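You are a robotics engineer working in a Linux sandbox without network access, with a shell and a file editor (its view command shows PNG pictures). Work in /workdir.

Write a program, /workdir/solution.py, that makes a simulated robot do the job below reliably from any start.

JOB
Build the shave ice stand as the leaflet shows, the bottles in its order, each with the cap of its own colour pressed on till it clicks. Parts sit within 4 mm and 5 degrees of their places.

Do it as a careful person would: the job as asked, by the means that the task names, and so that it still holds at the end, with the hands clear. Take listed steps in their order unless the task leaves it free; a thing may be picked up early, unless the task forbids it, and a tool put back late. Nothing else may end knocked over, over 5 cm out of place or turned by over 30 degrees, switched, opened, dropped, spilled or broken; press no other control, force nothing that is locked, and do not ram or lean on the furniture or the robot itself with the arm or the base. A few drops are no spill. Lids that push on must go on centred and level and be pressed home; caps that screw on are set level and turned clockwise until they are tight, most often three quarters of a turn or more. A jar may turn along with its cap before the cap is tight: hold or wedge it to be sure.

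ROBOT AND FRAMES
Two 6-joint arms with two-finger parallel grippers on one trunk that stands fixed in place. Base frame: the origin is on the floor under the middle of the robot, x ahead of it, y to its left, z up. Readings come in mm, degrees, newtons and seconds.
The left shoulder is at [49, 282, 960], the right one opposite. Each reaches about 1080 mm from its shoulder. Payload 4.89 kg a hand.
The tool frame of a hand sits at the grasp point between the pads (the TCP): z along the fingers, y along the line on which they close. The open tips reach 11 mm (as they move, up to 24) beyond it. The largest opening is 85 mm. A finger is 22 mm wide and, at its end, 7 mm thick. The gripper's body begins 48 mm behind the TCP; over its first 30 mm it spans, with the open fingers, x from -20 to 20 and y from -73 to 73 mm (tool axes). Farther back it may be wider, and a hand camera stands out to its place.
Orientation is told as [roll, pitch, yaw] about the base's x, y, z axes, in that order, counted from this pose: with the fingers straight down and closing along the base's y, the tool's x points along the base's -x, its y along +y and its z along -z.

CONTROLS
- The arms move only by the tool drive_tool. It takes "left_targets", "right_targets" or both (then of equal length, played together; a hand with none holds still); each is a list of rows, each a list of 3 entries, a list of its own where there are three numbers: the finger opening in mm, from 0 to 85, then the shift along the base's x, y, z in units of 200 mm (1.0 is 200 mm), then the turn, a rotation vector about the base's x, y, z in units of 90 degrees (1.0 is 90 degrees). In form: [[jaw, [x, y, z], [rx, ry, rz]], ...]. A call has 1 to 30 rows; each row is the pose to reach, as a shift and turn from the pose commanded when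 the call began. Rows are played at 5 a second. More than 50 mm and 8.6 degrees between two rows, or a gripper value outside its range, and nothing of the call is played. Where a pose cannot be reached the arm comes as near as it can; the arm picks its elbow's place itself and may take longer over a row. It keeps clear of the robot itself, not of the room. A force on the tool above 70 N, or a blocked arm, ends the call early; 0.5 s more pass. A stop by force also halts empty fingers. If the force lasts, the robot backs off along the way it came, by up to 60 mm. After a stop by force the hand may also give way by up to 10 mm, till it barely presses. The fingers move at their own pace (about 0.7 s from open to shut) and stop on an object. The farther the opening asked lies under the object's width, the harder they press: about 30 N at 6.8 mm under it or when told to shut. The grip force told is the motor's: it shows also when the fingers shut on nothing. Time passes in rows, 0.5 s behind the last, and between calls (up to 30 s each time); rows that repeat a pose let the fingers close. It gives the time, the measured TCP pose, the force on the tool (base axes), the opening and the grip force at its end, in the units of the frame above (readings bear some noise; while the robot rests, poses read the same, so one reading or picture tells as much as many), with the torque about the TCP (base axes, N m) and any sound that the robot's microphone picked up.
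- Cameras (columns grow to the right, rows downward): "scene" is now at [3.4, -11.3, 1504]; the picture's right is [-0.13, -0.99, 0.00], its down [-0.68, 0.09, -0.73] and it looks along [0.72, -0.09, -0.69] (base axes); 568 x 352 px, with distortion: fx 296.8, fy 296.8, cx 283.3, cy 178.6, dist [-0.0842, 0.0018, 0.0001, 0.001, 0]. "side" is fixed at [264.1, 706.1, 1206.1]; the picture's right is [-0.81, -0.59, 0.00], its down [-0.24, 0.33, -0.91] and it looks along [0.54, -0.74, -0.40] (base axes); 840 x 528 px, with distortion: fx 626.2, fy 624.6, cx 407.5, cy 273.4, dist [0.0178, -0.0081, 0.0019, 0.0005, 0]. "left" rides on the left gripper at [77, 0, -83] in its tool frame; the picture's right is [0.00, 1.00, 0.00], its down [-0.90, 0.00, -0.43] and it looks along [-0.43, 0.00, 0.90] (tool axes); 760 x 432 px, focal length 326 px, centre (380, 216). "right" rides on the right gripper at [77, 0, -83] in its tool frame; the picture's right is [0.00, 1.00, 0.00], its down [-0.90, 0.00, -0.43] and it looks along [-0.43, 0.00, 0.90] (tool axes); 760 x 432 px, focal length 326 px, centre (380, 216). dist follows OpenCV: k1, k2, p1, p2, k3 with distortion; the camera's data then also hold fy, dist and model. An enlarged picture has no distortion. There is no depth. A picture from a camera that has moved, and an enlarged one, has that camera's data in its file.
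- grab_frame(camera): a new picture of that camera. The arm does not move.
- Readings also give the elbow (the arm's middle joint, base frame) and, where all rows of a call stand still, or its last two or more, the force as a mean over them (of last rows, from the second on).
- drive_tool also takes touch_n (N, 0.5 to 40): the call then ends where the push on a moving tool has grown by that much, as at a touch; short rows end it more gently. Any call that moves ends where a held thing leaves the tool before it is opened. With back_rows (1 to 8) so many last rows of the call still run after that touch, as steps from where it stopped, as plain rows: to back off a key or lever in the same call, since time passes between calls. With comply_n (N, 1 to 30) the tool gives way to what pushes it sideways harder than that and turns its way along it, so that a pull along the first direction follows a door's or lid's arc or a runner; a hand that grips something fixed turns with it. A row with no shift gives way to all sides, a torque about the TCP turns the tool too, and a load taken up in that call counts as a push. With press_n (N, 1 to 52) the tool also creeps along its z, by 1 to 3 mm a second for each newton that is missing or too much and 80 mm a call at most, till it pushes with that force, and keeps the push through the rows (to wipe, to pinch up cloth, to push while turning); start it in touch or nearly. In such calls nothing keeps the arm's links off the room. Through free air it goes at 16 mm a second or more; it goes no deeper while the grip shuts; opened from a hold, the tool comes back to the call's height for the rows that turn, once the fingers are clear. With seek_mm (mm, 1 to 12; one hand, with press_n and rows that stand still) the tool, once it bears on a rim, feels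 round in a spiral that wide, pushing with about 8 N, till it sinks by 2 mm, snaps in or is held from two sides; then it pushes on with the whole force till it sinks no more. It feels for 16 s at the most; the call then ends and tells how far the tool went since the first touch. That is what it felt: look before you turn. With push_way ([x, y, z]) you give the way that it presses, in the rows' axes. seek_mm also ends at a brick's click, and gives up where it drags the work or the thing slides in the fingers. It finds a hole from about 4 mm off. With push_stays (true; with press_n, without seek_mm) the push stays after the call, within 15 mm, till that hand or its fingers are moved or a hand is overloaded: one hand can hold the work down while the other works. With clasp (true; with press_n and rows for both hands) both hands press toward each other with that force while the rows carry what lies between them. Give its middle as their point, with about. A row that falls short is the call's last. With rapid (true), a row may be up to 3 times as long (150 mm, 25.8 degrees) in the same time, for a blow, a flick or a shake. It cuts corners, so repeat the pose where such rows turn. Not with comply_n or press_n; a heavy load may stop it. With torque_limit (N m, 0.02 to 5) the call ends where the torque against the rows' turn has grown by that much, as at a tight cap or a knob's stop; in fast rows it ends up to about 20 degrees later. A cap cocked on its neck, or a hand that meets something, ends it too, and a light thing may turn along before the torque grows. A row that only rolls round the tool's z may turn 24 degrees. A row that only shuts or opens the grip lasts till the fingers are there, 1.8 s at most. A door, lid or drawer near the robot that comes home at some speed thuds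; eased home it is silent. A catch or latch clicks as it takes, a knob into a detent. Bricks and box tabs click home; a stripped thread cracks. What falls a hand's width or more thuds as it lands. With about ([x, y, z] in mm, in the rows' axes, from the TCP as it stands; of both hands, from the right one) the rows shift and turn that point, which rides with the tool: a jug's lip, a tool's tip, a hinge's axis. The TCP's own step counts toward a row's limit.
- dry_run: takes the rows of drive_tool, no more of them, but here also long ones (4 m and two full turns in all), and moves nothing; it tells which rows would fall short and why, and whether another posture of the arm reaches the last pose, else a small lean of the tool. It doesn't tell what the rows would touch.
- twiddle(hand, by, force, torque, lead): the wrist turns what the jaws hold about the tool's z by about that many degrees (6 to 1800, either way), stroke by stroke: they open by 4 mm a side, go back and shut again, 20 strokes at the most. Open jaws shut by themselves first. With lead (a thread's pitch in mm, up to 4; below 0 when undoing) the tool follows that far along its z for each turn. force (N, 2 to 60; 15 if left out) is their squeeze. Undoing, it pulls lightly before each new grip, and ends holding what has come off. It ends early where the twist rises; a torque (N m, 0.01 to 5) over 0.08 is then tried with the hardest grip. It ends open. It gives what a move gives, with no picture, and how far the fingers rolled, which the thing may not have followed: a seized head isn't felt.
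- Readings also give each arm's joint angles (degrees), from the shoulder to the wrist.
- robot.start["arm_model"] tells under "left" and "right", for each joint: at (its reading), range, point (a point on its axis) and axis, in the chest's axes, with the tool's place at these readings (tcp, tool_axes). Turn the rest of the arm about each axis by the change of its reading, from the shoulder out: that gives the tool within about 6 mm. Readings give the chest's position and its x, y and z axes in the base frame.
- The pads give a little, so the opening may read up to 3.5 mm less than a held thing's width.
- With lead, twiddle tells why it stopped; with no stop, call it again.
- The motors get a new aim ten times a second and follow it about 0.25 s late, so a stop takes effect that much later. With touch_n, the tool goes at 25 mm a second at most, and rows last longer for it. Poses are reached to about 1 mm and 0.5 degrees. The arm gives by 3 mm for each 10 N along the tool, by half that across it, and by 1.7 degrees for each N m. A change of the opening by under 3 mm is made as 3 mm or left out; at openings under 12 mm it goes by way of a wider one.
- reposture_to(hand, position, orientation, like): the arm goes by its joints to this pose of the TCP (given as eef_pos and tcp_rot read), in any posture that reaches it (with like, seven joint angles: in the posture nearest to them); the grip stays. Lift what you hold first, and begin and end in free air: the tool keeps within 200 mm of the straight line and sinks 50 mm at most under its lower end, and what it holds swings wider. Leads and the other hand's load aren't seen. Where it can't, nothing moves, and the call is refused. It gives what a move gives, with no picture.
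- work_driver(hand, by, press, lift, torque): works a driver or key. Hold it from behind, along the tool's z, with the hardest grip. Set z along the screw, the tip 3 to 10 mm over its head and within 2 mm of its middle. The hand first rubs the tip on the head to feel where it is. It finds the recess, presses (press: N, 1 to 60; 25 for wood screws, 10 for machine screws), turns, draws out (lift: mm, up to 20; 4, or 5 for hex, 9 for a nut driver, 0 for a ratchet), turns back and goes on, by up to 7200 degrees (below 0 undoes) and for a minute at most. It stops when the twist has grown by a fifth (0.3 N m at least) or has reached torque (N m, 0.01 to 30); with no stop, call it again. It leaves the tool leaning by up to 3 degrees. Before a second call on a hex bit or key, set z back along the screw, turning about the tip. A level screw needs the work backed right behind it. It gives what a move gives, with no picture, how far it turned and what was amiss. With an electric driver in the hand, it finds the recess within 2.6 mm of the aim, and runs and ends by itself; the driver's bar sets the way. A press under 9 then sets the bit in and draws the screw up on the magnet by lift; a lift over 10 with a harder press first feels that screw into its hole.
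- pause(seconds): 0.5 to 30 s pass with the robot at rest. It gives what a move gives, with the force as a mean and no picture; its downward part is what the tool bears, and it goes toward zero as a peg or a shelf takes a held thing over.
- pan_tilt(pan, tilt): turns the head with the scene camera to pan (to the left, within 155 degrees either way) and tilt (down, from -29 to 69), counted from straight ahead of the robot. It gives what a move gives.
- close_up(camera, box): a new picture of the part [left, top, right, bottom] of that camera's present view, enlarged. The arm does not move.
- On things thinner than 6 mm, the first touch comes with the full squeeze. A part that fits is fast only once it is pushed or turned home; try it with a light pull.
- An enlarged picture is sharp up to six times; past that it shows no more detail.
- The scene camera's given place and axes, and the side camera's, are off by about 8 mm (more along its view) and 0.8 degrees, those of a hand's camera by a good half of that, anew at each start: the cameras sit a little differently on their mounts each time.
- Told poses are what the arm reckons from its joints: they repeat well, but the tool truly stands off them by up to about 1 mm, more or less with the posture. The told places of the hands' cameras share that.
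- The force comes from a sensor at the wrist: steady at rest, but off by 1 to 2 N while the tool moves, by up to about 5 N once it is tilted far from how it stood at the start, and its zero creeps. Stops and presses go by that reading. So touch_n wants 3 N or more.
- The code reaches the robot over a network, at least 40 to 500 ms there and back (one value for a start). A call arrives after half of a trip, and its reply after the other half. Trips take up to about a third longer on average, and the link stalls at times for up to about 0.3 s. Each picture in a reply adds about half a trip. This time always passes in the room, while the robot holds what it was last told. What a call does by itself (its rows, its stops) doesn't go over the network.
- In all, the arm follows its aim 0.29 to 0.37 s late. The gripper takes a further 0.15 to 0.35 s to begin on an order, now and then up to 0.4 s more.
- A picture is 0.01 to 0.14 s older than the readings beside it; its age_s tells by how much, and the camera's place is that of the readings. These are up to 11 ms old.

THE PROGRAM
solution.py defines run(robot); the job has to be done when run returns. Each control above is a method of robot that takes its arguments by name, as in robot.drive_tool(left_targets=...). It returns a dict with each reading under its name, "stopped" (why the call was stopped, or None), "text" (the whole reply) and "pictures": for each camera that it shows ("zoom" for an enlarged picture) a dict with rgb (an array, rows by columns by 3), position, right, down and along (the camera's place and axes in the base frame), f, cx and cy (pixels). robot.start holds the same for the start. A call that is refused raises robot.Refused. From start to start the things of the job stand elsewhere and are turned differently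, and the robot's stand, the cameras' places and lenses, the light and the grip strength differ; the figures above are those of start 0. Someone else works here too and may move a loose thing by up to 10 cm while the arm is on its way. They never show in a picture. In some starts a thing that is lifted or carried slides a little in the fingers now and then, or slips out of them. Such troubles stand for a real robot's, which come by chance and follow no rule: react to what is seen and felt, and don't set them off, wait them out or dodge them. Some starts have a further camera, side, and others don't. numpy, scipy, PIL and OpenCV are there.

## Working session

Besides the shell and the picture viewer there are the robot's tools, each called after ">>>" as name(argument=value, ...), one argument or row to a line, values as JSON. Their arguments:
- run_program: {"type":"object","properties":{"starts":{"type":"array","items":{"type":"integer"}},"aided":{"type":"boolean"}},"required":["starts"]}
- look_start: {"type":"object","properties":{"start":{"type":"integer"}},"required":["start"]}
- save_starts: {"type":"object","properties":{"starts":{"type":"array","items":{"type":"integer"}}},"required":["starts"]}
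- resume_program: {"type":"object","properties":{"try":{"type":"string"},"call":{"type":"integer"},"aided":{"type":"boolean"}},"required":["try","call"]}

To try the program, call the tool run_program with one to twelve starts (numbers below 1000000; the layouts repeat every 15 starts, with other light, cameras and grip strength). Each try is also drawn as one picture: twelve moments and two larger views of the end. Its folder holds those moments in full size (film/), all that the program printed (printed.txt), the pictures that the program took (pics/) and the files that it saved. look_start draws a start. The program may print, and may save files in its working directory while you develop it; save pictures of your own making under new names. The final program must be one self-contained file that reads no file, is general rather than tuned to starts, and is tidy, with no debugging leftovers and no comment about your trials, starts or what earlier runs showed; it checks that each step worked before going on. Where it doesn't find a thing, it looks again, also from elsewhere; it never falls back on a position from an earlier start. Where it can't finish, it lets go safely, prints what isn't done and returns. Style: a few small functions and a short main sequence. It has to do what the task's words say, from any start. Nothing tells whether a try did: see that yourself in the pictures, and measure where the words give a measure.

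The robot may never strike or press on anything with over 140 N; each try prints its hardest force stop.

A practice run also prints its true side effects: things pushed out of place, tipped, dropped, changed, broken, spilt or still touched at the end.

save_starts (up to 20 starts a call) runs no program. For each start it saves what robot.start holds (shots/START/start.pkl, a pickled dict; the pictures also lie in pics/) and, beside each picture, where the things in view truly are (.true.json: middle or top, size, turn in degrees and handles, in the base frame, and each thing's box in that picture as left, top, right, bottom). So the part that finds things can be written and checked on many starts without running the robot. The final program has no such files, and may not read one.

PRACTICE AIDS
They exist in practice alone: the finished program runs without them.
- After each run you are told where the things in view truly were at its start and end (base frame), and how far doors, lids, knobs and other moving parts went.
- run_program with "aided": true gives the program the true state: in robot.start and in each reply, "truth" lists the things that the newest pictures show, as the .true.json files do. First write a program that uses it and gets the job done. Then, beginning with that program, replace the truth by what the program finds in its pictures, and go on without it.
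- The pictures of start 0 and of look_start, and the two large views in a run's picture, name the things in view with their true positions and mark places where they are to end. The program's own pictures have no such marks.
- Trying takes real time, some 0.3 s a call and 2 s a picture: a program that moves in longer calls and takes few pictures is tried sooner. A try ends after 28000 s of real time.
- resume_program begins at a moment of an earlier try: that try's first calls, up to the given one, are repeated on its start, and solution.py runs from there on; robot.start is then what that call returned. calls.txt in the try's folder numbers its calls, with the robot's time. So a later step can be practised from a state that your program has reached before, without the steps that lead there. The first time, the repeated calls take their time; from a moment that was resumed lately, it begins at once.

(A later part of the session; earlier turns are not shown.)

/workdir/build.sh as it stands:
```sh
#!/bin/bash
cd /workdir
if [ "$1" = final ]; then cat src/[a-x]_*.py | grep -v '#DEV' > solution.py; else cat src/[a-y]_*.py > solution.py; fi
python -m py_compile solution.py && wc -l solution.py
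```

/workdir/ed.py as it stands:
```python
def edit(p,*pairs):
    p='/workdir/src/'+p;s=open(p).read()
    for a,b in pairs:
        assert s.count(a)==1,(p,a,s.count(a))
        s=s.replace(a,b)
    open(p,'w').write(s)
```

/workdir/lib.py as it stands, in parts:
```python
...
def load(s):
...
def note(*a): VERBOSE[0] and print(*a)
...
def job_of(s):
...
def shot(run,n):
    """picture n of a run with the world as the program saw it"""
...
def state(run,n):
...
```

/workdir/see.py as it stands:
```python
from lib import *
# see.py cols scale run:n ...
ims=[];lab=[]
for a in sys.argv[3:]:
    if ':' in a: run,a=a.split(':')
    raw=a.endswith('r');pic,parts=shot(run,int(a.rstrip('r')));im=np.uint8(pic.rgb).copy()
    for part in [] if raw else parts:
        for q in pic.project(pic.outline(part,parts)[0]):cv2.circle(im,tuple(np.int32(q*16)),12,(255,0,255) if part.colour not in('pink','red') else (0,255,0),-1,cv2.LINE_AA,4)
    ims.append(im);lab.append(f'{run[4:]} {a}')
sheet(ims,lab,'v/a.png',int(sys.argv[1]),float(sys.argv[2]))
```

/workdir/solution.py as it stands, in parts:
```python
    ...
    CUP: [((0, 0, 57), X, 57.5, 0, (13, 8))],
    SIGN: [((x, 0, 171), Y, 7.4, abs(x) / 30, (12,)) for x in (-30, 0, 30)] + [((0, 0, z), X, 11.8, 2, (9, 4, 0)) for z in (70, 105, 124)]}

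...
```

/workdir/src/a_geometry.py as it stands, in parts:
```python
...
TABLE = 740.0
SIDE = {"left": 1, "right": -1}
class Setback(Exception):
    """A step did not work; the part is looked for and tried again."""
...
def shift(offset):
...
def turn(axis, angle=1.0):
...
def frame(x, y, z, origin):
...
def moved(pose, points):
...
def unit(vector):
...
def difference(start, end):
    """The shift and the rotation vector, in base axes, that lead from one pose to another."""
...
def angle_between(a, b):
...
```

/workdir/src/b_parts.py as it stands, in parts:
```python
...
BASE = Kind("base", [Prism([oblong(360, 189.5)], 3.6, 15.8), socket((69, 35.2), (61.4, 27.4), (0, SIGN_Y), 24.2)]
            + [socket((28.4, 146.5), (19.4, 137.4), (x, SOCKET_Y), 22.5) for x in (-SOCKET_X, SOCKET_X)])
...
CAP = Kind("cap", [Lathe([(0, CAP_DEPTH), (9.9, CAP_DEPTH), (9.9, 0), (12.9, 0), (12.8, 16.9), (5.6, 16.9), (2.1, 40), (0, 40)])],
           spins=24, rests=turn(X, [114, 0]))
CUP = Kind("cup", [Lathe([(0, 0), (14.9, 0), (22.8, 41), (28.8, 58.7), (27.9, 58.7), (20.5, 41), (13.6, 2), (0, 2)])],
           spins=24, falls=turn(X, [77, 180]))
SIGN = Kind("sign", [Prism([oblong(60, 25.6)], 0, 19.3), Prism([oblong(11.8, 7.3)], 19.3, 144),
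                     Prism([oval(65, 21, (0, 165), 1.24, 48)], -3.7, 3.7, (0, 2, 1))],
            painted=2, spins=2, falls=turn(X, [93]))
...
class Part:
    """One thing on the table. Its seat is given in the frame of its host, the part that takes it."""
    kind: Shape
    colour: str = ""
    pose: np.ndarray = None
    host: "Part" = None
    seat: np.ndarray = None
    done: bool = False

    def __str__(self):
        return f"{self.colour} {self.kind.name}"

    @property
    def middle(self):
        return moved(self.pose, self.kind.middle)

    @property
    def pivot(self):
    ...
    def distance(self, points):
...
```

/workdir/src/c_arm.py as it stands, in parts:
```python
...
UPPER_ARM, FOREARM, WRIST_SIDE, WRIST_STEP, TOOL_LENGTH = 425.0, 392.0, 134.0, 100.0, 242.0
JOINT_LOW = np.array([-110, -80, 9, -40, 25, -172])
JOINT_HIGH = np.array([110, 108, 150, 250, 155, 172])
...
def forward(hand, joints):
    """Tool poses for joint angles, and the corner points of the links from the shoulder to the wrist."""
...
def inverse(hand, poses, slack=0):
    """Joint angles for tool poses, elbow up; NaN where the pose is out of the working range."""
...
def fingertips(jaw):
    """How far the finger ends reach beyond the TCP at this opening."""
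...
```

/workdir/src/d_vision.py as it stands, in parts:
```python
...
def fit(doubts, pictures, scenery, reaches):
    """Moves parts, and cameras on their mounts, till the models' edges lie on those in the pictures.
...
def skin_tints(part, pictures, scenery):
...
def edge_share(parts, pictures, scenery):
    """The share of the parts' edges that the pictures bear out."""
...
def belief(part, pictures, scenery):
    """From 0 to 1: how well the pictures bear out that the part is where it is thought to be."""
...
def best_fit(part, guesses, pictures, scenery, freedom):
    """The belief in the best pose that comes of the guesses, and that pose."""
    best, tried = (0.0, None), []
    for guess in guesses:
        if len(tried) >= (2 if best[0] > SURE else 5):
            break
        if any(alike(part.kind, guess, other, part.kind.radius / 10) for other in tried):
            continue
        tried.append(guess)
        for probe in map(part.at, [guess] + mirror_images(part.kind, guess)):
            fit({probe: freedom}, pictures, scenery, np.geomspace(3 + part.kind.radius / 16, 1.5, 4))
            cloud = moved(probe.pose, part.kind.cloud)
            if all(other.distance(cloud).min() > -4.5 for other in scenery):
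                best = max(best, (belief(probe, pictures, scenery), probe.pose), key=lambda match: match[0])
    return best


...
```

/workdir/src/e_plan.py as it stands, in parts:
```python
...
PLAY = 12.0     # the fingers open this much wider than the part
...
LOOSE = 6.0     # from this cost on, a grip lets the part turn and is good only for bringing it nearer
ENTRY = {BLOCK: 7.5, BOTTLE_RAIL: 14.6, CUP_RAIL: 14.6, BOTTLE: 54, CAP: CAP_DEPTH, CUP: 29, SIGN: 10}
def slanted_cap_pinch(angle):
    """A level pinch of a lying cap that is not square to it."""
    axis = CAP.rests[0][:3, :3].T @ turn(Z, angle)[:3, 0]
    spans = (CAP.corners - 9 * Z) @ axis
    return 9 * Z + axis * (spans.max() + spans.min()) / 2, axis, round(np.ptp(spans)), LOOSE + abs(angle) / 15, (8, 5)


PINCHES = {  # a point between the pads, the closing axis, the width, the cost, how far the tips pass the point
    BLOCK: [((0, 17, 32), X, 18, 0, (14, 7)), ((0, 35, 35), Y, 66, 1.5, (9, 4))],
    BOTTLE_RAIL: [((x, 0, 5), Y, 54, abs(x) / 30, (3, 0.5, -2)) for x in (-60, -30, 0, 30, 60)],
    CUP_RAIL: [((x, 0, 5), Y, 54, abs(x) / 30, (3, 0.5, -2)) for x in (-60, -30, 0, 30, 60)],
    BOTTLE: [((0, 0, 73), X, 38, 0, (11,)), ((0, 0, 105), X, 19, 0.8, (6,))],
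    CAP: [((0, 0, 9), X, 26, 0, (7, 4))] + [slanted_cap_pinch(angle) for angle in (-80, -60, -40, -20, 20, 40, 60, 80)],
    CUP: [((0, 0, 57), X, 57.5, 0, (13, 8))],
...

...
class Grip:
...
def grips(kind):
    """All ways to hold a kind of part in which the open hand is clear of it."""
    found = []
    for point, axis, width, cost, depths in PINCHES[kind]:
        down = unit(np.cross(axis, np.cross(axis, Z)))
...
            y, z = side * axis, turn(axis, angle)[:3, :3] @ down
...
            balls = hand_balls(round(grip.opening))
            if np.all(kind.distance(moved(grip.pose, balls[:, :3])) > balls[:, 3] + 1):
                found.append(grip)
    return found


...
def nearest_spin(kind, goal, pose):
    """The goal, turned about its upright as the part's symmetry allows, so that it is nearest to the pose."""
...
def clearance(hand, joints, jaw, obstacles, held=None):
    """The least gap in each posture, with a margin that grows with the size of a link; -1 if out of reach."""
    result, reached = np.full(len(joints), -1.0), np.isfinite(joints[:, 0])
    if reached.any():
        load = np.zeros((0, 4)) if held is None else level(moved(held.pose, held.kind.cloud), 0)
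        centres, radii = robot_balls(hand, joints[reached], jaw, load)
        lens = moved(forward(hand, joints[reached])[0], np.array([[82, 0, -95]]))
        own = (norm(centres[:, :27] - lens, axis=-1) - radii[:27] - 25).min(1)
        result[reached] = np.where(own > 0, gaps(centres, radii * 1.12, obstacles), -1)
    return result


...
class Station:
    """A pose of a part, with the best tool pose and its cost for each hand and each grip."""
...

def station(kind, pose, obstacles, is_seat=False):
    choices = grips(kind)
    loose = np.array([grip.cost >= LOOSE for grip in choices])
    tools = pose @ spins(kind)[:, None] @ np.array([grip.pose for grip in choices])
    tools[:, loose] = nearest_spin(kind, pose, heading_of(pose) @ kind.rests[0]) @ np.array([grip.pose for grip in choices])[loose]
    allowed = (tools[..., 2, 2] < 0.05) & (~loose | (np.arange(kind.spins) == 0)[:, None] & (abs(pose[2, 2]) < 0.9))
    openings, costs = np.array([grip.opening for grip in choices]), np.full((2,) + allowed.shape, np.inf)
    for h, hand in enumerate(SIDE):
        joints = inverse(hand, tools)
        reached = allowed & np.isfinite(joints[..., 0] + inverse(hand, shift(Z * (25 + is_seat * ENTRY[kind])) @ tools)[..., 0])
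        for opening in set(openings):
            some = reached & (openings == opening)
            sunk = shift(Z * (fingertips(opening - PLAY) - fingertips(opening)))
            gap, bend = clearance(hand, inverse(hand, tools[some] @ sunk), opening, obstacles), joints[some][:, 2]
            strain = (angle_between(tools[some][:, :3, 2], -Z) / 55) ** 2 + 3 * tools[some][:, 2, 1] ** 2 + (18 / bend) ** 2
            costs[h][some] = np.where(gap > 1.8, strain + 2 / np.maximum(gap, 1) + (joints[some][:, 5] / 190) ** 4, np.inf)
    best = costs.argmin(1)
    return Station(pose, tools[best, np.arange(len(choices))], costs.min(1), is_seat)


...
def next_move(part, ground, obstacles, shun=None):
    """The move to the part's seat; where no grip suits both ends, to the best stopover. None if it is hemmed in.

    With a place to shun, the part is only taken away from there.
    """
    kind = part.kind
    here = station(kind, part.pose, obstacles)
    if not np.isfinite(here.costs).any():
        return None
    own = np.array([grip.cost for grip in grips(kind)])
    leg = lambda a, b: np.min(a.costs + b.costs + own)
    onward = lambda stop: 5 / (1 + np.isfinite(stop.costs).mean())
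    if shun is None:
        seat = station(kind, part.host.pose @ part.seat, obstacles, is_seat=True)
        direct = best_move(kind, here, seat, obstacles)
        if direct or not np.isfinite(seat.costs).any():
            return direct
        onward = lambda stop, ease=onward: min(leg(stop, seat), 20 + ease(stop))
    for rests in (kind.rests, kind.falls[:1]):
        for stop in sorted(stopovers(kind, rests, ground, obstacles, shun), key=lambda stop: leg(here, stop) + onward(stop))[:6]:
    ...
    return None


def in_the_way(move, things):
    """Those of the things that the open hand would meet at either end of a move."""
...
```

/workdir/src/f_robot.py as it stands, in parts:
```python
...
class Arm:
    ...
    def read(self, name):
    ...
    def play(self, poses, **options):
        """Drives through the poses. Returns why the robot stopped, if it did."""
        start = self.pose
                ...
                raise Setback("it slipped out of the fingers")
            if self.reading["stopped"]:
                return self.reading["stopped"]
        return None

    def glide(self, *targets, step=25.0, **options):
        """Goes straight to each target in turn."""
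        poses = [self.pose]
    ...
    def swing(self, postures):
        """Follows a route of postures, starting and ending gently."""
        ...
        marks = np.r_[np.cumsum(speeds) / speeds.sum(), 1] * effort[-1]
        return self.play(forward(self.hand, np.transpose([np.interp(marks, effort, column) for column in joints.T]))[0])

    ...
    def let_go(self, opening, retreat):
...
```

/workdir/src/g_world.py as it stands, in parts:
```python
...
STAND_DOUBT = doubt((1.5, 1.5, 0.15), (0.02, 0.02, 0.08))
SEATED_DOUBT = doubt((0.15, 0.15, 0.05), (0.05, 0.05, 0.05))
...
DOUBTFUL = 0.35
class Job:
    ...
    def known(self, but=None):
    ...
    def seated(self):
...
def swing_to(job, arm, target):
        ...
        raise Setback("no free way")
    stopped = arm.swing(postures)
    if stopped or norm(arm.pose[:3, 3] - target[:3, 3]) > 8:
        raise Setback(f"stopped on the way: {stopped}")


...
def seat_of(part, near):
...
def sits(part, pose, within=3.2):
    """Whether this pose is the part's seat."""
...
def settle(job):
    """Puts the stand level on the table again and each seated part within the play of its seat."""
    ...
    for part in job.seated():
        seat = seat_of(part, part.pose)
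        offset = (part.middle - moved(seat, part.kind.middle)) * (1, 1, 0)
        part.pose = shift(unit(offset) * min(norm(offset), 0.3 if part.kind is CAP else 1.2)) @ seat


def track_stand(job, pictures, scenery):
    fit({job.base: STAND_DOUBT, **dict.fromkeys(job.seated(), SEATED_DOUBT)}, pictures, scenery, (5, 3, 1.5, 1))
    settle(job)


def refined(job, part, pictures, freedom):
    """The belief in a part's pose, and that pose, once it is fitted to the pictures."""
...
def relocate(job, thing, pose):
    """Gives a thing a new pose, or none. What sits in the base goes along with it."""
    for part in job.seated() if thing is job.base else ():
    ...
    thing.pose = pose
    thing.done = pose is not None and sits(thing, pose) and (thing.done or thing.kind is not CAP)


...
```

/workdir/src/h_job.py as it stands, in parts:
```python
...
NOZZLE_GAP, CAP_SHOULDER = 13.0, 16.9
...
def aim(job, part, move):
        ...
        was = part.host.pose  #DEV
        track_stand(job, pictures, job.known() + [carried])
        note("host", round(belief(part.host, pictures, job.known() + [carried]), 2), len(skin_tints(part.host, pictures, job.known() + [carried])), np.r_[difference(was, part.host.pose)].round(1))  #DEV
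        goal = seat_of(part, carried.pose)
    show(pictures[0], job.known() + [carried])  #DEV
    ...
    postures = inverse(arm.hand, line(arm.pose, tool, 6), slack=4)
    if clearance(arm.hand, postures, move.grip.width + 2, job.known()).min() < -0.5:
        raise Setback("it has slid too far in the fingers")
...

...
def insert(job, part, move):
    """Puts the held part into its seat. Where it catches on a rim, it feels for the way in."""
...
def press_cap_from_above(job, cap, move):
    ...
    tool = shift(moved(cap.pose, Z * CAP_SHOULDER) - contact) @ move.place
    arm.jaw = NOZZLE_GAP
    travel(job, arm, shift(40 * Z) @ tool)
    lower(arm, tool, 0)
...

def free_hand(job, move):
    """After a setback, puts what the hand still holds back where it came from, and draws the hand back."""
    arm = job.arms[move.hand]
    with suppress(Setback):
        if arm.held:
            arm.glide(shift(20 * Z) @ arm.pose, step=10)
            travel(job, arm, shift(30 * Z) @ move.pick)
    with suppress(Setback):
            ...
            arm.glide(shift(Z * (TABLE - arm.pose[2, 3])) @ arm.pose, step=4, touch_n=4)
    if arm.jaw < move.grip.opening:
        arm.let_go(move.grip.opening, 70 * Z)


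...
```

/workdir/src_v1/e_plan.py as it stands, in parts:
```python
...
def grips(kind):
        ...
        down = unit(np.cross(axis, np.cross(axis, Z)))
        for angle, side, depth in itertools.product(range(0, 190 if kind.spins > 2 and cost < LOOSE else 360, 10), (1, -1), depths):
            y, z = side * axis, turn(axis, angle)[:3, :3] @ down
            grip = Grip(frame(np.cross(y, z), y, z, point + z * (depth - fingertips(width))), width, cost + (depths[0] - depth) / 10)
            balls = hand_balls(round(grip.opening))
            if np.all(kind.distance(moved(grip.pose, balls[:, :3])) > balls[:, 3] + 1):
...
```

```bash
cd /workdir && export OMP_NUM_THREADS=1 OPENBLAS_NUM_THREADS=1 && grep -n "lettering\|LETTERING" src/* ; grep -n "WRIST_STEP + 35" src/c_arm.py | cut -c1-80; python - <<'E'
from ed import edit
edit('e_plan.py',
('''round(np.ptp(spans)), LOOSE + abs(angle) / 15, (8, 5)''','''round(np.ptp(spans)), LOOSE + abs(angle) / 15, (8, 5)'''),
('''    SIGN: [((x, 0, 171), Y, 7.4, abs(x) / 30, (12,)) for x in (-30, 0, 30)] + [((0, 0, z), X, 11.8, 2, (9, 4, 0)) for z in (70, 105, 124)]}''',
 '''    SIGN: [((0, 0, z), axis, width, cost, (9, 4, 0)) for z in (70, 105, 124) for axis, width, cost in ((X, 11.8, 0), (Y, 7.3, 2))]}'''),
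('''        for angle, side, depth in itertools.product(range(0, 190 if kind.spins > 2 and cost < LOOSE else 360, 10), (1, -1), depths):
            y, z = side * axis, turn(axis, angle)[:3, :3] @ down
            grip = Grip(frame(np.cross(y, z), y, z, point + z * (depth - fingertips(width))), width, cost + (depths[0] - depth) / 10)
''','''        angles = range(0, 190 if kind.spins > 2 and cost < LOOSE else 360, 10)
        for angle, side, depth, aside in itertools.product(angles, (1, -1), depths, (0, -4, 4) if kind is CAP else (0,)):
            y, z = side * axis, turn(axis, angle)[:3, :3] @ down
            pose = frame(np.cross(y, z), y, z, point) @ shift((aside, 0, depth - fingertips(width)))
            grip = Grip(pose, width, cost + (depths[0] - depth) / 10 + abs(aside) / 5)
'''))
E
cat > /tmp/a.py <<'E'
import sys;sys.path.insert(0,'/workdir')
from lib import *
print({k.name:len(grips(k)) for k in PINCHES})
n=sorted(glob.glob('/workdir/runs/008_start3/state*.pkl'))[-1];job=state('008_start3',int(n[-7:-4]))
cap=job.caps[0];print(cap.pose);t=time.time();m=next_move(cap,job.ground,job.known(cap));print(time.time()-t,m and (m.hand,m.grip.cost,m.is_seat,angle_between(m.pick[:3,2],-Z),inverse(m.hand,m.pick)))
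for r in (1000,1040,1060,1070,1078,1085):
    out=''
    for a in range(0,360,15):
        pose=shift([60+r*np.cos(.2),420-r*np.sin(.2),TABLE])@turn(Z,a)@CAP.rests[0];s=station(CAP,pose,[])
        c=(s.costs+[g.cost for g in grips(CAP)]);own=np.array([g.cost for g in grips(CAP)])
        out+='X' if not np.isfinite(c).any() else 's' if np.isfinite(c[:,own<LOOSE]).any() else str(int((own[c.min(0).argmin()]-LOOSE)*15/20+.01))
    print(r,out)
E
python /tmp/a.py
```

```text
37:             wrist + WRIST_SIDE * inward, centre - (WRIST_STEP + 35) * step, 
{'end block': 206, 'five-hole rail': 620, 'three-hole rail': 628, 'bottle': 60, 'cap': 3684, 'cup': 70, 'sign': 652}
[[   1.      0.06   -0.04 1108.74]
 [  -0.02   -0.39   -0.92  214.21]
 [  -0.07    0.92   -0.39  754.42]
 [   0.      0.      0.      1.  ]]
0.20125484466552734 None
1000 2sssssssss12sssssssssss2
1040 221sssss122322ssssssss23
1060 3221sss1233432sssssss334
1070 3321Xs1XX344332sssss2344
1078 XXXXXXXXXXXXX32sssss3X44
1085 XXXXXXXXXXXXXXX1XXXXXXXX
```

```bash
cd /workdir && export OMP_NUM_THREADS=1 OPENBLAS_NUM_THREADS=1 && cat > /tmp/a.py <<'E'
import sys;sys.path.insert(0,'/workdir')
from lib import *
n=sorted(glob.glob('/workdir/runs/008_start3/state*.pkl'))[-1];job=state('008_start3',int(n[-7:-4]))
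cap=job.caps[0]
print(np.isfinite(station(CAP,cap.pose,[]).costs).sum(1))
for o in job.known(cap): 
    k=np.isfinite(station(CAP,cap.pose,[o]).costs).sum()
    print(o,o.middle.round(),k,end=' | ')
print(CAP.rests[0]);print([ (c.pose[:3,3].round(1),c.pose[:3,2].round(2)) for c in job_of(3).caps])
E
python /tmp/a.py; python see.py 2 0.8 008_start3:8 10
```

```text
[0 0]
teal base [900. -51. 754.] 0 | tan five-hole rail [922. -53. 806.] 0 | brown three-hole rail [847. -51. 781.] 0 | printed leaflet [1176.  -61.  836.] 0 | brown sign [ 915. -324.  833.] 0 | red bottle [924.  61. 812.] 0 | orange bottle [924.   4. 812.] 0 | yellow bottle [922. -54. 812.] 0 | green bottle [ 921. -110.  812.] 0 | blue bottle [ 918. -168.  812.] 0 | pink cup [ 747. -466.  769.] 0 | pink cup [1058. -404.  765.] 0 | pink cup [ 941. -511.  766.] 0 | white end block [888. 109. 786.] 0 | white end block [ 881. -211.  786.] 0 | orange cap [924.   4. 876.] 0 | yellow cap [923. -54. 876.] 0 | green cap [ 921. -110.  876.] 0 | blue cap [ 919. -168.  876.] 0 | [[ 1.    0.    0.    0.  ]
 [ 0.   -0.41 -0.91  0.  ]
 [ 0.    0.91 -0.41 18.57]
 [ 0.    0.    0.    1.  ]]
[(array([1106.4,  211.9,  758.5]), array([-0.05, -0.91, -0.41])), (array([977.2, 357.3, 758.4]), array([-0.9 , -0.18, -0.41])), (array([896.1, 354.5, 758.3]), array([-0.24,  0.88, -0.41])), (array([692.7, 371.7, 758.5]), array([-0.84, -0.36, -0.41])), (array([775. , 388.3, 758.4]), array([ 0.01,  0.91, -0.41]))]
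```

View /workdir/v/a.png

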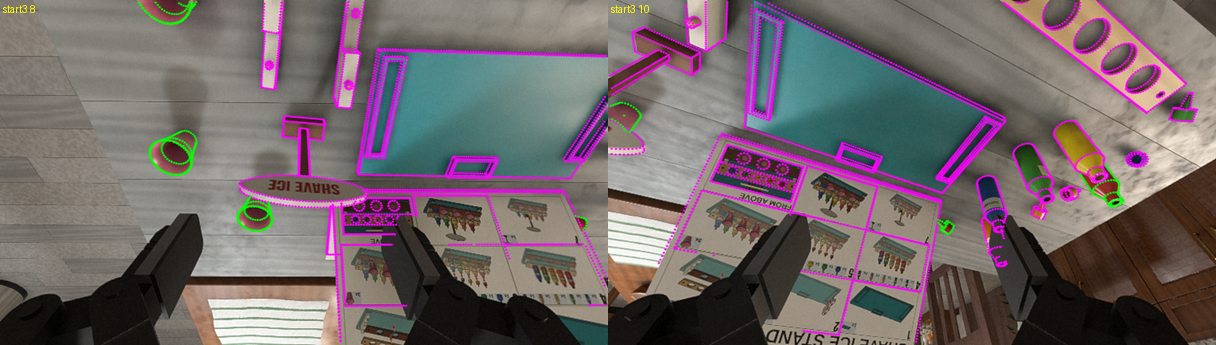

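```bash
cd /workdir && export OMP_NUM_THREADS=1 OPENBLAS_NUM_THREADS=1 && python - <<'E'
from ed import edit
edit('d_vision.py',
('''            cloud = moved(probe.pose, part.kind.cloud)
            if all(other.distance(cloud).min() > -4.5 for other in scenery):
''','''            probe.pose = shift(Z * max(TABLE - moved(probe.pose, part.kind.corners)[:, 2].min(), 0)) @ probe.pose
            cloud = moved(probe.pose, part.kind.cloud)
            if all(other.distance(cloud).min() > -4.5 for other in scenery):
'''))
edit('c_arm.py',("[-110, -80, 9, -40, 25, -172]","[-110, -80, 7, -40, 25, -172]"))
edit('e_plan.py',
("LOOSE + abs(angle) / 15, (8, 5)","LOOSE + abs(angle) / 15, (8, 5, 2)"),
('''    openings, costs = np.array([grip.opening for grip in choices]), np.full((2,) + allowed.shape, np.inf)
    for h, hand in enumerate(SIDE):
        joints = inverse(hand, tools)
        reached = allowed & np.isfinite(joints[..., 0] + inverse(hand, shift(Z * (25 + is_seat * ENTRY[kind])) @ tools)[..., 0])
        for opening in set(openings):
            some = reached & (openings == opening)
            sunk = shift(Z * (fingertips(opening - PLAY) - fingertips(opening)))
            gap, bend = clearance(hand, inverse(hand, tools[some] @ sunk), opening, obstacles), joints[some][:, 2]
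            strain = (angle_between(tools[some][:, :3, 2], -Z) / 55) ** 2 + 3 * tools[some][:, 2, 1] ** 2 + (18 / bend) ** 2
            costs[h][some] = np.where(gap > 1.8, strain + 2 / np.maximum(gap, 1) + (joints[some][:, 5] / 190) ** 4, np.inf)
    best = costs.argmin(1)
    return Station(pose, tools[best, np.arange(len(choices))], costs.min(1), is_seat)
''','''    openings, costs = np.array([grip.opening for grip in choices]), np.full((2,) + allowed.shape, np.inf)
    for (h, hand), opening in itertools.product(enumerate(SIDE), set(openings)):
        some = allowed & (openings == opening)
        costs[h][some] = effort(hand, tools[some], opening, 25 + is_seat * ENTRY[kind], obstacles)
    return Station(pose, tools[costs.argmin(1), np.arange(len(choices))], costs.min(1), is_seat)
'''),
('''def station(kind, pose, obstacles, is_seat=False):''','''def effort(hand, tools, opening, rise, obstacles):
    """How awkward the tool poses are; infinite where the hand has no room or can't rise from there."""
    joints = inverse(hand, tools) + 0 * inverse(hand, shift(Z * rise) @ tools)
    sunk = shift(Z * (fingertips(opening - PLAY) - fingertips(opening)))
    gap = clearance(hand, inverse(hand, tools @ sunk) + 0 * joints, opening, obstacles)
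    slant = (angle_between(tools[:, :3, 2], -Z) / 55) ** 2 + 3 * tools[:, 2, 1] ** 2
    return np.where(gap > 1.8, slant + (18 / joints[:, 2]) ** 2 + (joints[:, 5] / 190) ** 4 + 2 / np.maximum(gap, 1), np.inf)


def station(kind, pose, obstacles, is_seat=False):'''),
('''    here = station(kind, part.pose, obstacles)
''','''    here = station(kind, part.pose, obstacles)
    here.costs += part.distrust
'''),
('''def in_the_way(move, things):''','''def distrust(part, move):
    """Makes the grip of a move that failed, and those like it, dearer for this part."""
    axes = np.array([grip.pose[:3, :3] for grip in grips(part.kind)])
    likeness = np.exp(-np.sum((axes - move.grip.pose[:3, :3]) ** 2, axis=(1, 2)) / 0.3)
    part.distrust = part.distrust + np.outer([2.0 if hand == move.hand else 1.0 for hand in SIDE], likeness)


def in_the_way(move, things):'''))
edit('b_parts.py',("    done: bool = False\n","    done: bool = False\n    distrust: np.ndarray = 0.0    # a cost for each hand and grip, from moves that failed\n"))
edit('g_world.py',
('''        seat = seat_of(part, part.pose)
        offset''','''        seat = part.host.pose @ part.seat
        offset'''),
('''    thing.done = pose is not None and sits(thing, pose) and (thing.done or thing.kind is not CAP)
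''','''    thing.done = sits(thing, pose) and (thing.done or thing.kind is not CAP)
    if thing.done:
        thing.pose = nearest_spin(thing.kind, pose, thing.host.pose @ thing.seat)
'''),
('''"""Gives a thing a new pose, or none. What''','''"""Gives a thing a new pose. What'''),
('''def track_stand(job, pictures, scenery):
    fit({job.base: STAND_DOUBT, **dict.fromkeys(job.seated(), SEATED_DOUBT)}, pictures, scenery, (5, 3, 1.5, 1))
    settle(job)
''','''def track_stand(job, pictures, scenery):
    """Fits the base and all that sits in it to the pictures. Returns how well they bear it out."""
    fit({job.base: STAND_DOUBT, **dict.fromkeys(job.seated(), SEATED_DOUBT)}, pictures, scenery, (5, 3, 1.5, 1))
    settle(job)
    return edge_share([job.base] + job.seated(), pictures, scenery)
'''))
E
cat > /tmp/a.py <<'E'
import sys;sys.path.insert(0,'/workdir')
from lib import *
for r in (1040,1060,1070,1078,1085):
    out=''
    for a in range(0,360,15):
        pose=shift([60+r*np.cos(.2),420-r*np.sin(.2),TABLE])@turn(Z,a)@CAP.rests[0];s=station(CAP,pose,[])
        c=(s.costs+[g.cost for g in grips(CAP)]);own=np.array([g.cost for g in grips(CAP)])
        out+='X' if not np.isfinite(c).any() else 's' if np.isfinite(c[:,own<LOOSE]).any() else str(int((own[c.min(0).argmin()]-LOOSE)*15/20+.01))
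    print(r,out)
# stand check: edge share in place and displaced
rng=np.random.default_rng(0)
for run in ('008_start4','008_start9'):
  L=open(f'/workdir/runs/{run}/notes.txt').read().split('\n');ns=[int(L[i+1].split()[1]) for i,l in enumerate(L) if l.startswith('host')][:24]
  good=[];bad=[]
  for n in ns:
    pic,parts=shot(run,n);W=pickle.load(open(f'/workdir/runs/{run}/world{n:03d}.pkl','rb'))[0]
    st=[p for p,w in zip(parts,W) if w[3] or p.kind is BASE];good.append(edge_share(st,[pic],parts))
    d=unit(rng.normal(size=3)*(1,1,0))*rng.uniform(20,100)
    for p in st:p.pose=shift(d)@p.pose
    bad.append(edge_share(st,[pic],parts))
  print(np.array(good),np.array(bad),sep='\n')
E
python /tmp/a.py; (python t7.py 0 1 2 3 4 5 6 7 > /tmp/o1 &  python t7.py 8 9 10 11 12 13 14 > /tmp/o2; wait); cat /tmp/o1 /tmp/o2 | sed -E 's/bot [LR][0-9]+:[0-9]+>[0-9]+\|//g'
```

```text
1040 221sssss12232sssssssss23
1060 3221sss1133432sssssss234
1070 33212s123334321sssss2344
1078 X432XXXXXX5X532sssss3544
1085 XXXXXXXXXXXXX321ss224X5X
[0.79 0.82 0.74 0.52 0.5  0.78 0.92 0.9  0.9  0.88 0.81 0.59 0.58 0.59 0.7  0.86 0.63 0.62 0.71 0.81 0.75]
[0.31 0.03 0.14 0.2  0.08 0.14 0.27 0.18 0.23 0.22 0.26 0.3  0.37 0.33 0.32 0.3  0.15 0.13 0.19 0.49 0.26]
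[0.89 0.67 0.81 0.73 0.85 0.79 0.66 0.75 0.78 0.88 0.83 0.49 0.61 0.81 0.89 0.58 0.63 0.61 0.79 0.83 0.74 0.81 0.8  0.81]
[0.14 0.09 0.08 0.13 0.12 0.19 0.16 0.15 0.18 0.17 0.16 0.35 0.29 0.26 0.2  0.35 0.39 0.48 0.21 0.32 0.24 0.21 0.25 0.19]
0 52 20 end R18:0>0|end R18:20>20|thr R54:0>0|fiv R54:0>0|cap L26:54>60|cap L26:54>60|cap L26:44>70|cap L26:15>6~|cap R26:54>60|cap L26:44>70|cup R58:0>0|cup R58:10>10|ASIDE sig R12:40>40~|cup R58:50>50|sig R12:40>40
1 54 20 end R18:10>10|ASIDE sig R12:40>40~|end R66:30>30c1.5|thr R54:0>0|fiv R54:0>0|cap L26:44>70|cap L26:54>60|cap L26:54>60|cap L26:54>60|cap L41:38>38c10.3~|cap L26:54>60|cup R58:0>0|cup R58:10>10|cup R58:20>20|sig R12:40>40
2 59 19 end R66:10>10c1.5|end R18:20>20|thr R54:20>20|fiv R54:0>0|cap L26:44>70|cap L26:44>70|cap L26:54>60|cap L26:54>60|cap L26:15>6~|cap L26:54>60|cup R58:10>10|cup R58:20>20|cup R58:20>20|sig R12:40>40
3 53 20 end R18:0>0~|end R18:30>30|end R18:10>10|thr R54:0>0|fiv R54:20>20|cap L26:44>70|cap L26:54>60|cap L26:54>60|cap L26:44>70|cap L41:48>48c10.6~|cap L26:54>60|cup R58:0>0|cup R58:10>10|cup R58:30>30|sig R12:40>40
4 59 19 end R18:0>0|end R18:20>20|thr R54:0>0|fiv R54:10>10|cap L26:44>70|cap L26:54>60|cap L26:6>6~|cap L26:54>60|cap L26:54>60|cap L26:54>60|cup R58:0>0|cup R58:10>10|cup R58:40>40|sig R12:40>40
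5 117 20 end R18:0>0|end R18:10>10|thr R54:0>0|fiv R54:0>0|cap L26:54>60|cap L26:10>10|cap L26:54>60|cap L26:6>6~|cap R26:54>60|cap L41:38>38c10.6~|cap L26:54>60|cup R58:0>0|cup R58:10>10|cup R58:40>40|sig R12:40>40
6 68 20 end R18:20>20|end R18:0>0|thr R54:0>0|fiv R54:10>10|cap L26:54>60|cap R26:44>70|cap L26:44>70|cap L26:46>70|cap L26:6>6~|cap R26:44>70|cup R58:0>0|cup R58:10>10|ASIDE sig R12:40>40~|cup R58:40>40|sig R12:40>40
7 63 19 end R18:10>10|end R18:0>0|thr R54:0>0|fiv R54:0>0|cap L26:44>70|cap L26:44>70|cap R26:44>70|cap L26:6>6~|cap R26:54>60|cap L26:46>70|cup R58:0>0|cup R58:0>0|cup R58:40>40|sig R12:40>40
8 51 19 end R66:0>0c1.5|end R18:10>10|thr R54:0>0|fiv R54:0>0|cap L26:54>60|cap L26:54>60|cap L26:44>70|cap L26:4>4~|cap R26:54>60|cap L26:44>70|cup R58:0>0|cup R58:10>10|cup R58:40>40|sig R12:40>40
9 99 22 end R18:20>20|end R18:0>0|thr R54:10>10|fiv R54:0>0|cap R26:54>60|cap L26:6>6~|cap R26:44>70|cap L26:54>60|cap L26:44>70|cap L26:36>36~|cap R26:44>70|cup R58:20>20|cup R58:20>20|ASIDE sig R12:40>40~|cup R58:50>50~|cup R58:10>10|sig R12:40>40
10 113 21 end R18:20>20|ASIDE sig R12:40>40~|end R66:40>40c1.5|thr R54:0>0|fiv R54:10>10|cap L26:54>60|cap L26:44>70|cap L26:44>70|cap L26:6>6~|cap R26:54>60|cap L36:40>40c9.3~|cap L26:54>60|cup R58:20>20|cup R58:10>10|cup R58:10>10|sig R12:40>40
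11 28 19 end R18:20>20~|end R18:0>0|end R18:20>20|thr R54:0>0|fiv R54:10>10|cap R26:54>60|cap R26:44>70|cap L26:54>60|cap L26:54>60|cap L26:46>70|cup R58:0>0|cup R58:10>10|cup R58:40>40|sig R12:40>40
12 106 20 end R18:0>0|end R18:10>10|thr R54:0>0|fiv R54:0>0|cap L26:44>70|cap R26:44>70|cap L26:6>6~|cap R26:54>60|cap L26:46>70|cap L36:30>30c9.0~|cap L26:54>60|cup R58:0>0|cup R58:0>0|cup R58:10>10|sig R12:40>40
13 13 18 end R18:0>0|end R18:20>20|thr R54:0>0|fiv R54:10>10|cap L26:54>60|cap R26:44>70|cap L26:54>60|cap L26:54>60|cap L26:46>70|cup R58:0>0|cup R58:10>10|cup R58:40>40|sig R12:40>40
14 59 19 end R18:0>0|end R18:30>30|thr R54:0>0|fiv R54:10>10|cap L26:54>60|cap L26:54>60|cap L26:44>70|cap L26:46>70|cap L36:40>40c9.3~|cap R26:54>60|cup R58:0>0|cup R58:10>10|cup R58:10>10|sig R12:40>40
```

```bash
cd /workdir && export OMP_NUM_THREADS=1 OPENBLAS_NUM_THREADS=1 && python - <<'E'
from ed import edit
edit('e_plan.py',
("    CUP: [((0, 0, 57), X, 57.5, 0, (13, 8))],","    CUP: [((0, 0, 57), X, 57.5, 0, (13, 8)), ((0, 0, 22), X, 39, 4, (6,))],"),
("[2.0 if hand == move.hand else 1.0 for hand in SIDE]","[1.5 if hand == move.hand else 0.75 for hand in SIDE]"))
edit('f_robot.py',
('''        """Drives through the poses. Returns why the robot stopped, if it did."""''','''        """Drives through the poses. Returns whether a touch that was asked for ended the move."""'''),
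('''            if self.reading["stopped"]:
                return self.reading["stopped"]
        return None
''','''            if self.reading["stopped"]:
                if not options or "blocked" in self.reading["stopped"]:
                    raise Setback(self.reading["stopped"])
                return True
        return False
'''),
("        return self.play(forward(self.hand, np.transpose(","        self.play(forward(self.hand, np.transpose("))
edit('g_world.py',
('''    stopped = arm.swing(postures)
    if stopped or norm(arm.pose[:3, 3] - target[:3, 3]) > 8:
        raise Setback(f"stopped on the way: {stopped}")
''','''    arm.swing(postures)
    if norm(arm.pose[:3, 3] - target[:3, 3]) > 8:
        raise Setback("the arm fell short")
'''))
edit('h_job.py',
('''        track_stand(job, pictures, job.known() + [carried])
        note("host", round(belief(part.host, pictures, job.known() + [carried]), 2), len(skin_tints(part.host, pictures, job.known() + [carried])), np.r_[difference(was, part.host.pose)].round(1))  #DEV
''','''        share = track_stand(job, pictures, job.known() + [carried])
        note("host", round(share, 2), np.r_[difference(was, part.host.pose)].round(1))  #DEV
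        if share < DOUBTFUL:
            raise Setback("the stand is not where it was")
'''),
("job.known()).min() < -0.5:","job.known()).min() < -2:"),
('''    arm.jaw = NOZZLE_GAP
''','''    arm.jaw, arm.clicked = NOZZLE_GAP, False
'''),
('''    if arm.jaw < move.grip.opening:
        arm.let_go(move.grip.opening, 70 * Z)
''','''    with suppress(Setback):
        if arm.jaw < move.grip.opening:
            arm.let_go(move.grip.opening, 70 * Z)
'''),
('''        free_hand(job, move)
''','''        distrust(part, move)
        free_hand(job, move)
'''))
E
grep -n "result, reached" -A8 src/e_plan.py | head -12; ./build.sh
```

```text
83:    result, reached = np.full(len(joints), -1.0), np.isfinite(joints[:, 0])
84-    if reached.any():
85-        load = np.zeros((0, 4)) if held is None else level(moved(held.pose, held.kind.cloud), 0)
86-        centres, radii = robot_balls(hand, joints[reached], jaw, load)
87-        lens = moved(forward(hand, joints[reached])[0], np.array([[82, 0, -95]]))
88-        own = (norm(centres[:, :27] - lens, axis=-1) - radii[:27] - 25).min(1)
89-        result[reached] = np.where(own > 0, gaps(centres, radii * 1.12, obstacles), -1)
90-    return result
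91-
1650 solution.py
```

```bash
cd /workdir && sed -i 's/np.full(len(joints), -1.0)/np.full(len(joints), -3.0)/; s/radii \* 1.12, obstacles), -1)/radii * 1.12, obstacles), -3)/; s/size of a link; -1 if out of reach/size of a link; below 0 if out of reach/' src/e_plan.py && ./build.sh
```

```text
1650 solution.py
```

>>> run_program(
  starts=[31,32,33,35,36,37,38,40],
)

```text
start 31: the program ran to its end; ended at 1020 s after 361 calls; force stops 0; side effects: none; picture: runs/009_start31/film.png
truly, at the start (base frame, mm): stand base middle [865.0, -100.0, 752.0], turned -90.0 degrees; five-hole rail middle [674.0, 102.0, 745.0], turned -94.0 degrees; three-hole rail middle [671.0, -285.0, 745.0], turned -94.0 degrees; surfboard sign middle [945.0, -380.0, 833.0], turned -69.0 degrees; stepped end block middle [745.0, -406.0, 769.0], turned -5.0 degrees; stepped end block middle [1055.0, -401.0, 769.0], turned 49.0 degrees; cherry bottle middle [709.0, 341.0, 795.0], turned 63.0 degrees; mango bottle middle [830.0, 276.0, 795.0], turned -153.0 degrees; lemon bottle middle [776.0, 421.0, 795.0], turned 133.0 degrees; lime bottle middle [826.0, 123.0, 795.0], turned 68.0 degrees; coconut bottle middle [922.0, 191.0, 795.0], turned -45.0 degrees; shave ice cup middle [707.0, -539.0, 770.0], turned 102.0 degrees; shave ice cup middle [812.0, -475.0, 770.0], turned -103.0 degrees; shave ice cup middle [1010.0, -578.0, 770.0], turned 36.0 degrees; nozzle cap middle [1071.0, 273.0, 750.0], turned 71.0 degrees; nozzle cap middle [898.0, 124.0, 750.0], turned 137.0 degrees
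truly, at the end (base frame, mm): stand base middle [865.0, -100.0, 752.0], turned -90.0 degrees; five-hole rail middle [888.0, -99.0, 807.0], turned -90.0 degrees; three-hole rail middle [813.0, -101.0, 782.0], turned -90.0 degrees; surfboard sign middle [939.0, -101.0, 850.0], turned -90.0 degrees; stepped end block middle [850.0, 60.0, 786.0], turned -90.0 degrees; stepped end block middle [850.0, -260.0, 786.0], turned -90.0 degrees; cherry bottle middle [889.0, 14.0, 812.0], turned 31.0 degrees; mango bottle middle [889.0, -43.0, 812.0], turned 161.0 degrees; lemon bottle middle [888.0, -100.0, 812.0], turned 99.0 degrees; lime bottle middle [888.0, -157.0, 812.0], turned 71.0 degrees; coconut bottle middle [888.0, -213.0, 812.0], turned -79.0 degrees; shave ice cup middle [814.0, -12.0, 787.0], turned 117.0 degrees; shave ice cup middle [814.0, -101.0, 787.0], turned -64.0 degrees; shave ice cup middle [813.0, -190.0, 787.0], turned -22.0 degrees; nozzle cap middle [889.0, 14.0, 876.0], turned 96.0 degrees; nozzle cap middle [889.0, -43.0, 876.0], turned 157.0 degrees
red cap: things are not where they were
pink cup: the grip missed
The stand is built.

start 32: the program ran to its end; ended at 900 s after 314 calls; force stops 0; side effects: none; picture: runs/009_start32/film.png
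truly, at the start (base frame, mm): stand base middle [852.0, -34.0, 752.0], turned 94.0 degrees; five-hole rail middle [688.0, 131.0, 745.0], turned -86.0 degrees; three-hole rail middle [676.0, -234.0, 745.0], turned 92.0 degrees; surfboard sign middle [964.0, -347.0, 833.0], turned -63.0 degrees; stepped end block middle [822.0, -278.0, 769.0], turned -89.0 degrees; stepped end block middle [822.0, -359.0, 769.0], turned -77.0 degrees; cherry bottle middle [727.0, 384.0, 795.0], turned -42.0 degrees; mango bottle middle [996.0, 228.0, 795.0], turned -180.0 degrees; lemon bottle middle [897.0, 401.0, 795.0], turned -143.0 degrees; lime bottle middle [909.0, 226.0, 795.0], turned 77.0 degrees; coconut bottle middle [812.0, 387.0, 795.0], turned -157.0 degrees; shave ice cup middle [949.0, -503.0, 770.0], turned -11.0 degrees; shave ice cup middle [864.0, -574.0, 770.0], turned 96.0 degrees; shave ice cup middle [763.0, -478.0, 770.0], turned 117.0 degrees; nozzle cap middle [780.0, 220.0, 750.0], turned 69.0 degrees; nozzle cap middle [832.0, 244.0, 750.0], turned 163.0 degrees
truly, at the end (base frame, mm): stand base middle [847.0, -36.0, 752.0], turned 94.0 degrees; five-hole rail middle [825.0, -37.0, 807.0], turned -86.0 degrees; three-hole rail middle [900.0, -31.0, 782.0], turned 94.0 degrees; surfboard sign middle [773.0, -41.0, 850.0], turned -87.0 degrees; stepped end block middle [873.0, -194.0, 786.0], turned 94.0 degrees; stepped end block middle [852.0, 125.0, 786.0], turned 93.0 degrees; cherry bottle middle [834.0, -150.0, 812.0], turned -87.0 degrees; mango bottle middle [829.0, -93.0, 812.0], turned 134.0 degrees; lemon bottle middle [824.0, -37.0, 812.0], turned -163.0 degrees; lime bottle middle [822.0, 20.0, 812.0], turned 38.0 degrees; coconut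 bottle middle [816.0, 76.0, 812.0], turned -180.0 degrees; shave ice cup middle [900.0, -31.0, 787.0], turned -17.0 degrees; shave ice cup middle [906.0, -121.0, 787.0], turned 109.0 degrees; shave ice cup middle [895.0, 58.0, 787.0], turned 127.0 degrees; nozzle cap middle [834.0, -150.0, 876.0], turned 160.0 degrees; nozzle cap middle [829.0, -93.0, 876.0], turned 141.0 degrees
The stand is built.

start 33: the simulator could not run this start; take another

start 35: the program ran to its end; ended at 1374 s after 415 calls; force stops 0; side effects: sv cherry cap on the floor; picture: runs/009_start35/film.png
truly, at the start (base frame, mm): stand base middle [865.0, -100.0, 752.0], turned -90.0 degrees; five-hole rail middle [679.0, 67.0, 745.0], turned 85.0 degrees; three-hole rail middle [637.0, -417.0, 745.0], turned -88.0 degrees; surfboard sign middle [956.0, -377.0, 833.0], turned -89.0 degrees; stepped end block middle [814.0, -326.0, 769.0], turned -88.0 degrees; stepped end block middle [703.0, -204.0, 769.0], turned 0.0 degrees; cherry bottle middle [873.0, 422.0, 795.0], turned -50.0 degrees; mango bottle middle [783.0, 321.0, 795.0], turned -52.0 degrees; lemon bottle middle [856.0, 249.0, 795.0], turned 39.0 degrees; lime bottle middle [814.0, 123.0, 795.0], turned 90.0 degrees; coconut bottle middle [1086.0, 322.0, 795.0], turned 20.0 degrees; shave ice cup middle [813.0, -448.0, 770.0], turned -8.0 degrees; shave ice cup middle [906.0, -587.0, 770.0], turned 62.0 degrees; shave ice cup middle [1105.0, -517.0, 770.0], turned -67.0 degrees; nozzle cap middle [784.0, 186.0, 760.0], turned -167.0 degrees; nozzle cap middle [907.0, 135.0, 750.0], turned -29.0 degrees
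truly, at the end (base frame, mm): stand base middle [865.0, -105.0, 752.0], turned -90.0 degrees; five-hole rail middle [888.0, -104.0, 807.0], turned 90.0 degrees; three-hole rail middle [813.0, -105.0, 782.0], turned 90.0 degrees; surfboard sign middle [956.0, -377.0, 833.0], turned -89.0 degrees; stepped end block middle [849.0, 55.0, 786.0], turned -90.0 degrees; stepped end block middle [851.0, -265.0, 786.0], turned -90.0 degrees; cherry bottle middle [886.0, 10.0, 812.0], turned -126.0 degrees; mango bottle middle [888.0, -48.0, 812.0], turned -75.0 degrees; lemon bottle middle [889.0, -105.0, 812.0], turned -12.0 degrees; lime bottle middle [888.0, -162.0, 812.0], turned 61.0 degrees; coconut bottle middle [889.0, -218.0, 812.0], turned -15.0 degrees; shave ice cup middle [813.0, -448.0, 770.0], turned -8.0 degrees; shave ice cup middle [906.0, -587.0, 770.0], turned 62.0 degrees; shave ice cup middle [1105.0, -517.0, 770.0], turned -67.0 degrees; nozzle cap middle [1227.0, 928.0, 10.0], turned 11.0 degrees; nozzle cap middle [888.0, -48.0, 876.0], turned -152.0 degrees
Not done: red cap, pink cup, pink cup, pink cup, brown sign

start 36: the simulator could not run this start; take another

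start 37: the program did not end by itself; ended at 47 s after 24 calls; force stops 0; side effects: none; picture: runs/009_start37/film.png
truly, at the start (base frame, mm): stand base middle [856.0, -103.0, 752.0], turned -90.0 degrees; five-hole rail middle [685.0, 100.0, 745.0], turned -89.0 degrees; three-hole rail middle [665.0, -322.0, 745.0], turned -91.0 degrees; surfboard sign middle [1012.0, -384.0, 833.0], turned -63.0 degrees; stepped end block middle [829.0, -333.0, 769.0], turned -96.0 degrees; stepped end block middle [741.0, -581.0, 769.0], turned 62.0 degrees; cherry bottle middle [827.0, 242.0, 795.0], turned -1.0 degrees; mango bottle middle [741.0, 341.0, 795.0], turned 60.0 degrees; lemon bottle middle [757.0, 201.0, 795.0], turned -176.0 degrees; lime bottle middle [848.0, 168.0, 795.0], turned -110.0 degrees; coconut bottle middle [941.0, 188.0, 795.0], turned 83.0 degrees; shave ice cup middle [762.0, -409.0, 770.0], turned -19.0 degrees; shave ice cup middle [869.0, -521.0, 770.0], turned -11.0 degrees; shave ice cup middle [1096.0, -539.0, 770.0], turned -120.0 degrees; nozzle cap middle [937.0, 255.0, 750.0], turned -6.0 degrees; nozzle cap middle [767.0, 396.0, 750.0], turned -151.0 degrees
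truly, at the end (base frame, mm): stand base middle [856.0, -103.0, 752.0], turned -90.0 degrees; five-hole rail middle [685.0, 100.0, 745.0], turned -89.0 degrees; three-hole rail middle [665.0, -322.0, 745.0], turned -91.0 degrees; surfboard sign middle [1012.0, -384.0, 833.0], turned -63.0 degrees; stepped end block middle [829.0, -333.0, 769.0], turned -96.0 degrees; stepped end block middle [741.0, -581.0, 769.0], turned 62.0 degrees; cherry bottle middle [827.0, 242.0, 795.0], turned -1.0 degrees; mango bottle middle [741.0, 341.0, 795.0], turned 60.0 degrees; lemon bottle middle [757.0, 201.0, 795.0], turned -176.0 degrees; lime bottle middle [848.0, 168.0, 795.0], turned -110.0 degrees; coconut bottle middle [941.0, 188.0, 795.0], turned 83.0 degrees; shave ice cup middle [762.0, -409.0, 770.0], turned -19.0 degrees; shave ice cup middle [869.0, -521.0, 770.0], turned -11.0 degrees; shave ice cup middle [1096.0, -539.0, 770.0], turned -120.0 degrees; nozzle cap middle [937.0, 255.0, 750.0], turned -6.0 degrees; nozzle cap middle [767.0, 396.0, 750.0], turned -151.0 degrees

start 38: the simulator could not run this start; take another

start 40: the simulator could not run this start; take another
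```

```bash
cd /workdir; free -m; ls runs | tail -8; cat runs/009_start37/printed.txt | tail; tail -3 runs/009_start37/notes.txt | cut -c1-200; ls runs/009_start37 | head -30 | tr '\n' ' '; df -h /workdir | tail -1; du -sh runs; dmesg 2>/dev/null | tail -5; cat /sys/fs/cgroup/memory.events 2>/dev/null; cat /sys/fs/cgroup/memory.peak /sys/fs/cgroup/memory.max 2>/dev/null
```

```text
               total        used        free      shared  buff/cache   available
Mem:            3984         331        3640          13         234        3653
Swap:              0           0           0
009_start31
009_start32
009_start33
009_start35
009_start36
009_start37
009_start38
009_start40
  search orange bottle 0.85 (array([741., 342., 795.]), array([-0., -0.,  1.])) False
  search yellow bottle 0.91 (array([757., 202., 795.]), array([-0., -0.,  1.])) False
  search green bottle 0.81 (array([848., 168., 795.]), array([-0., -0.,  1.])) False
calls.txt film film.png look004.pkl look006.pkl look008.pkl look010.pkl look012.pkl look016.pkl look018.pkl look020.pkl look022.pkl look024.pkl notes.txt pics printed.txt solution.py /dev/vda        252G  2.5G   79G   4% /
1.1G	runs
```

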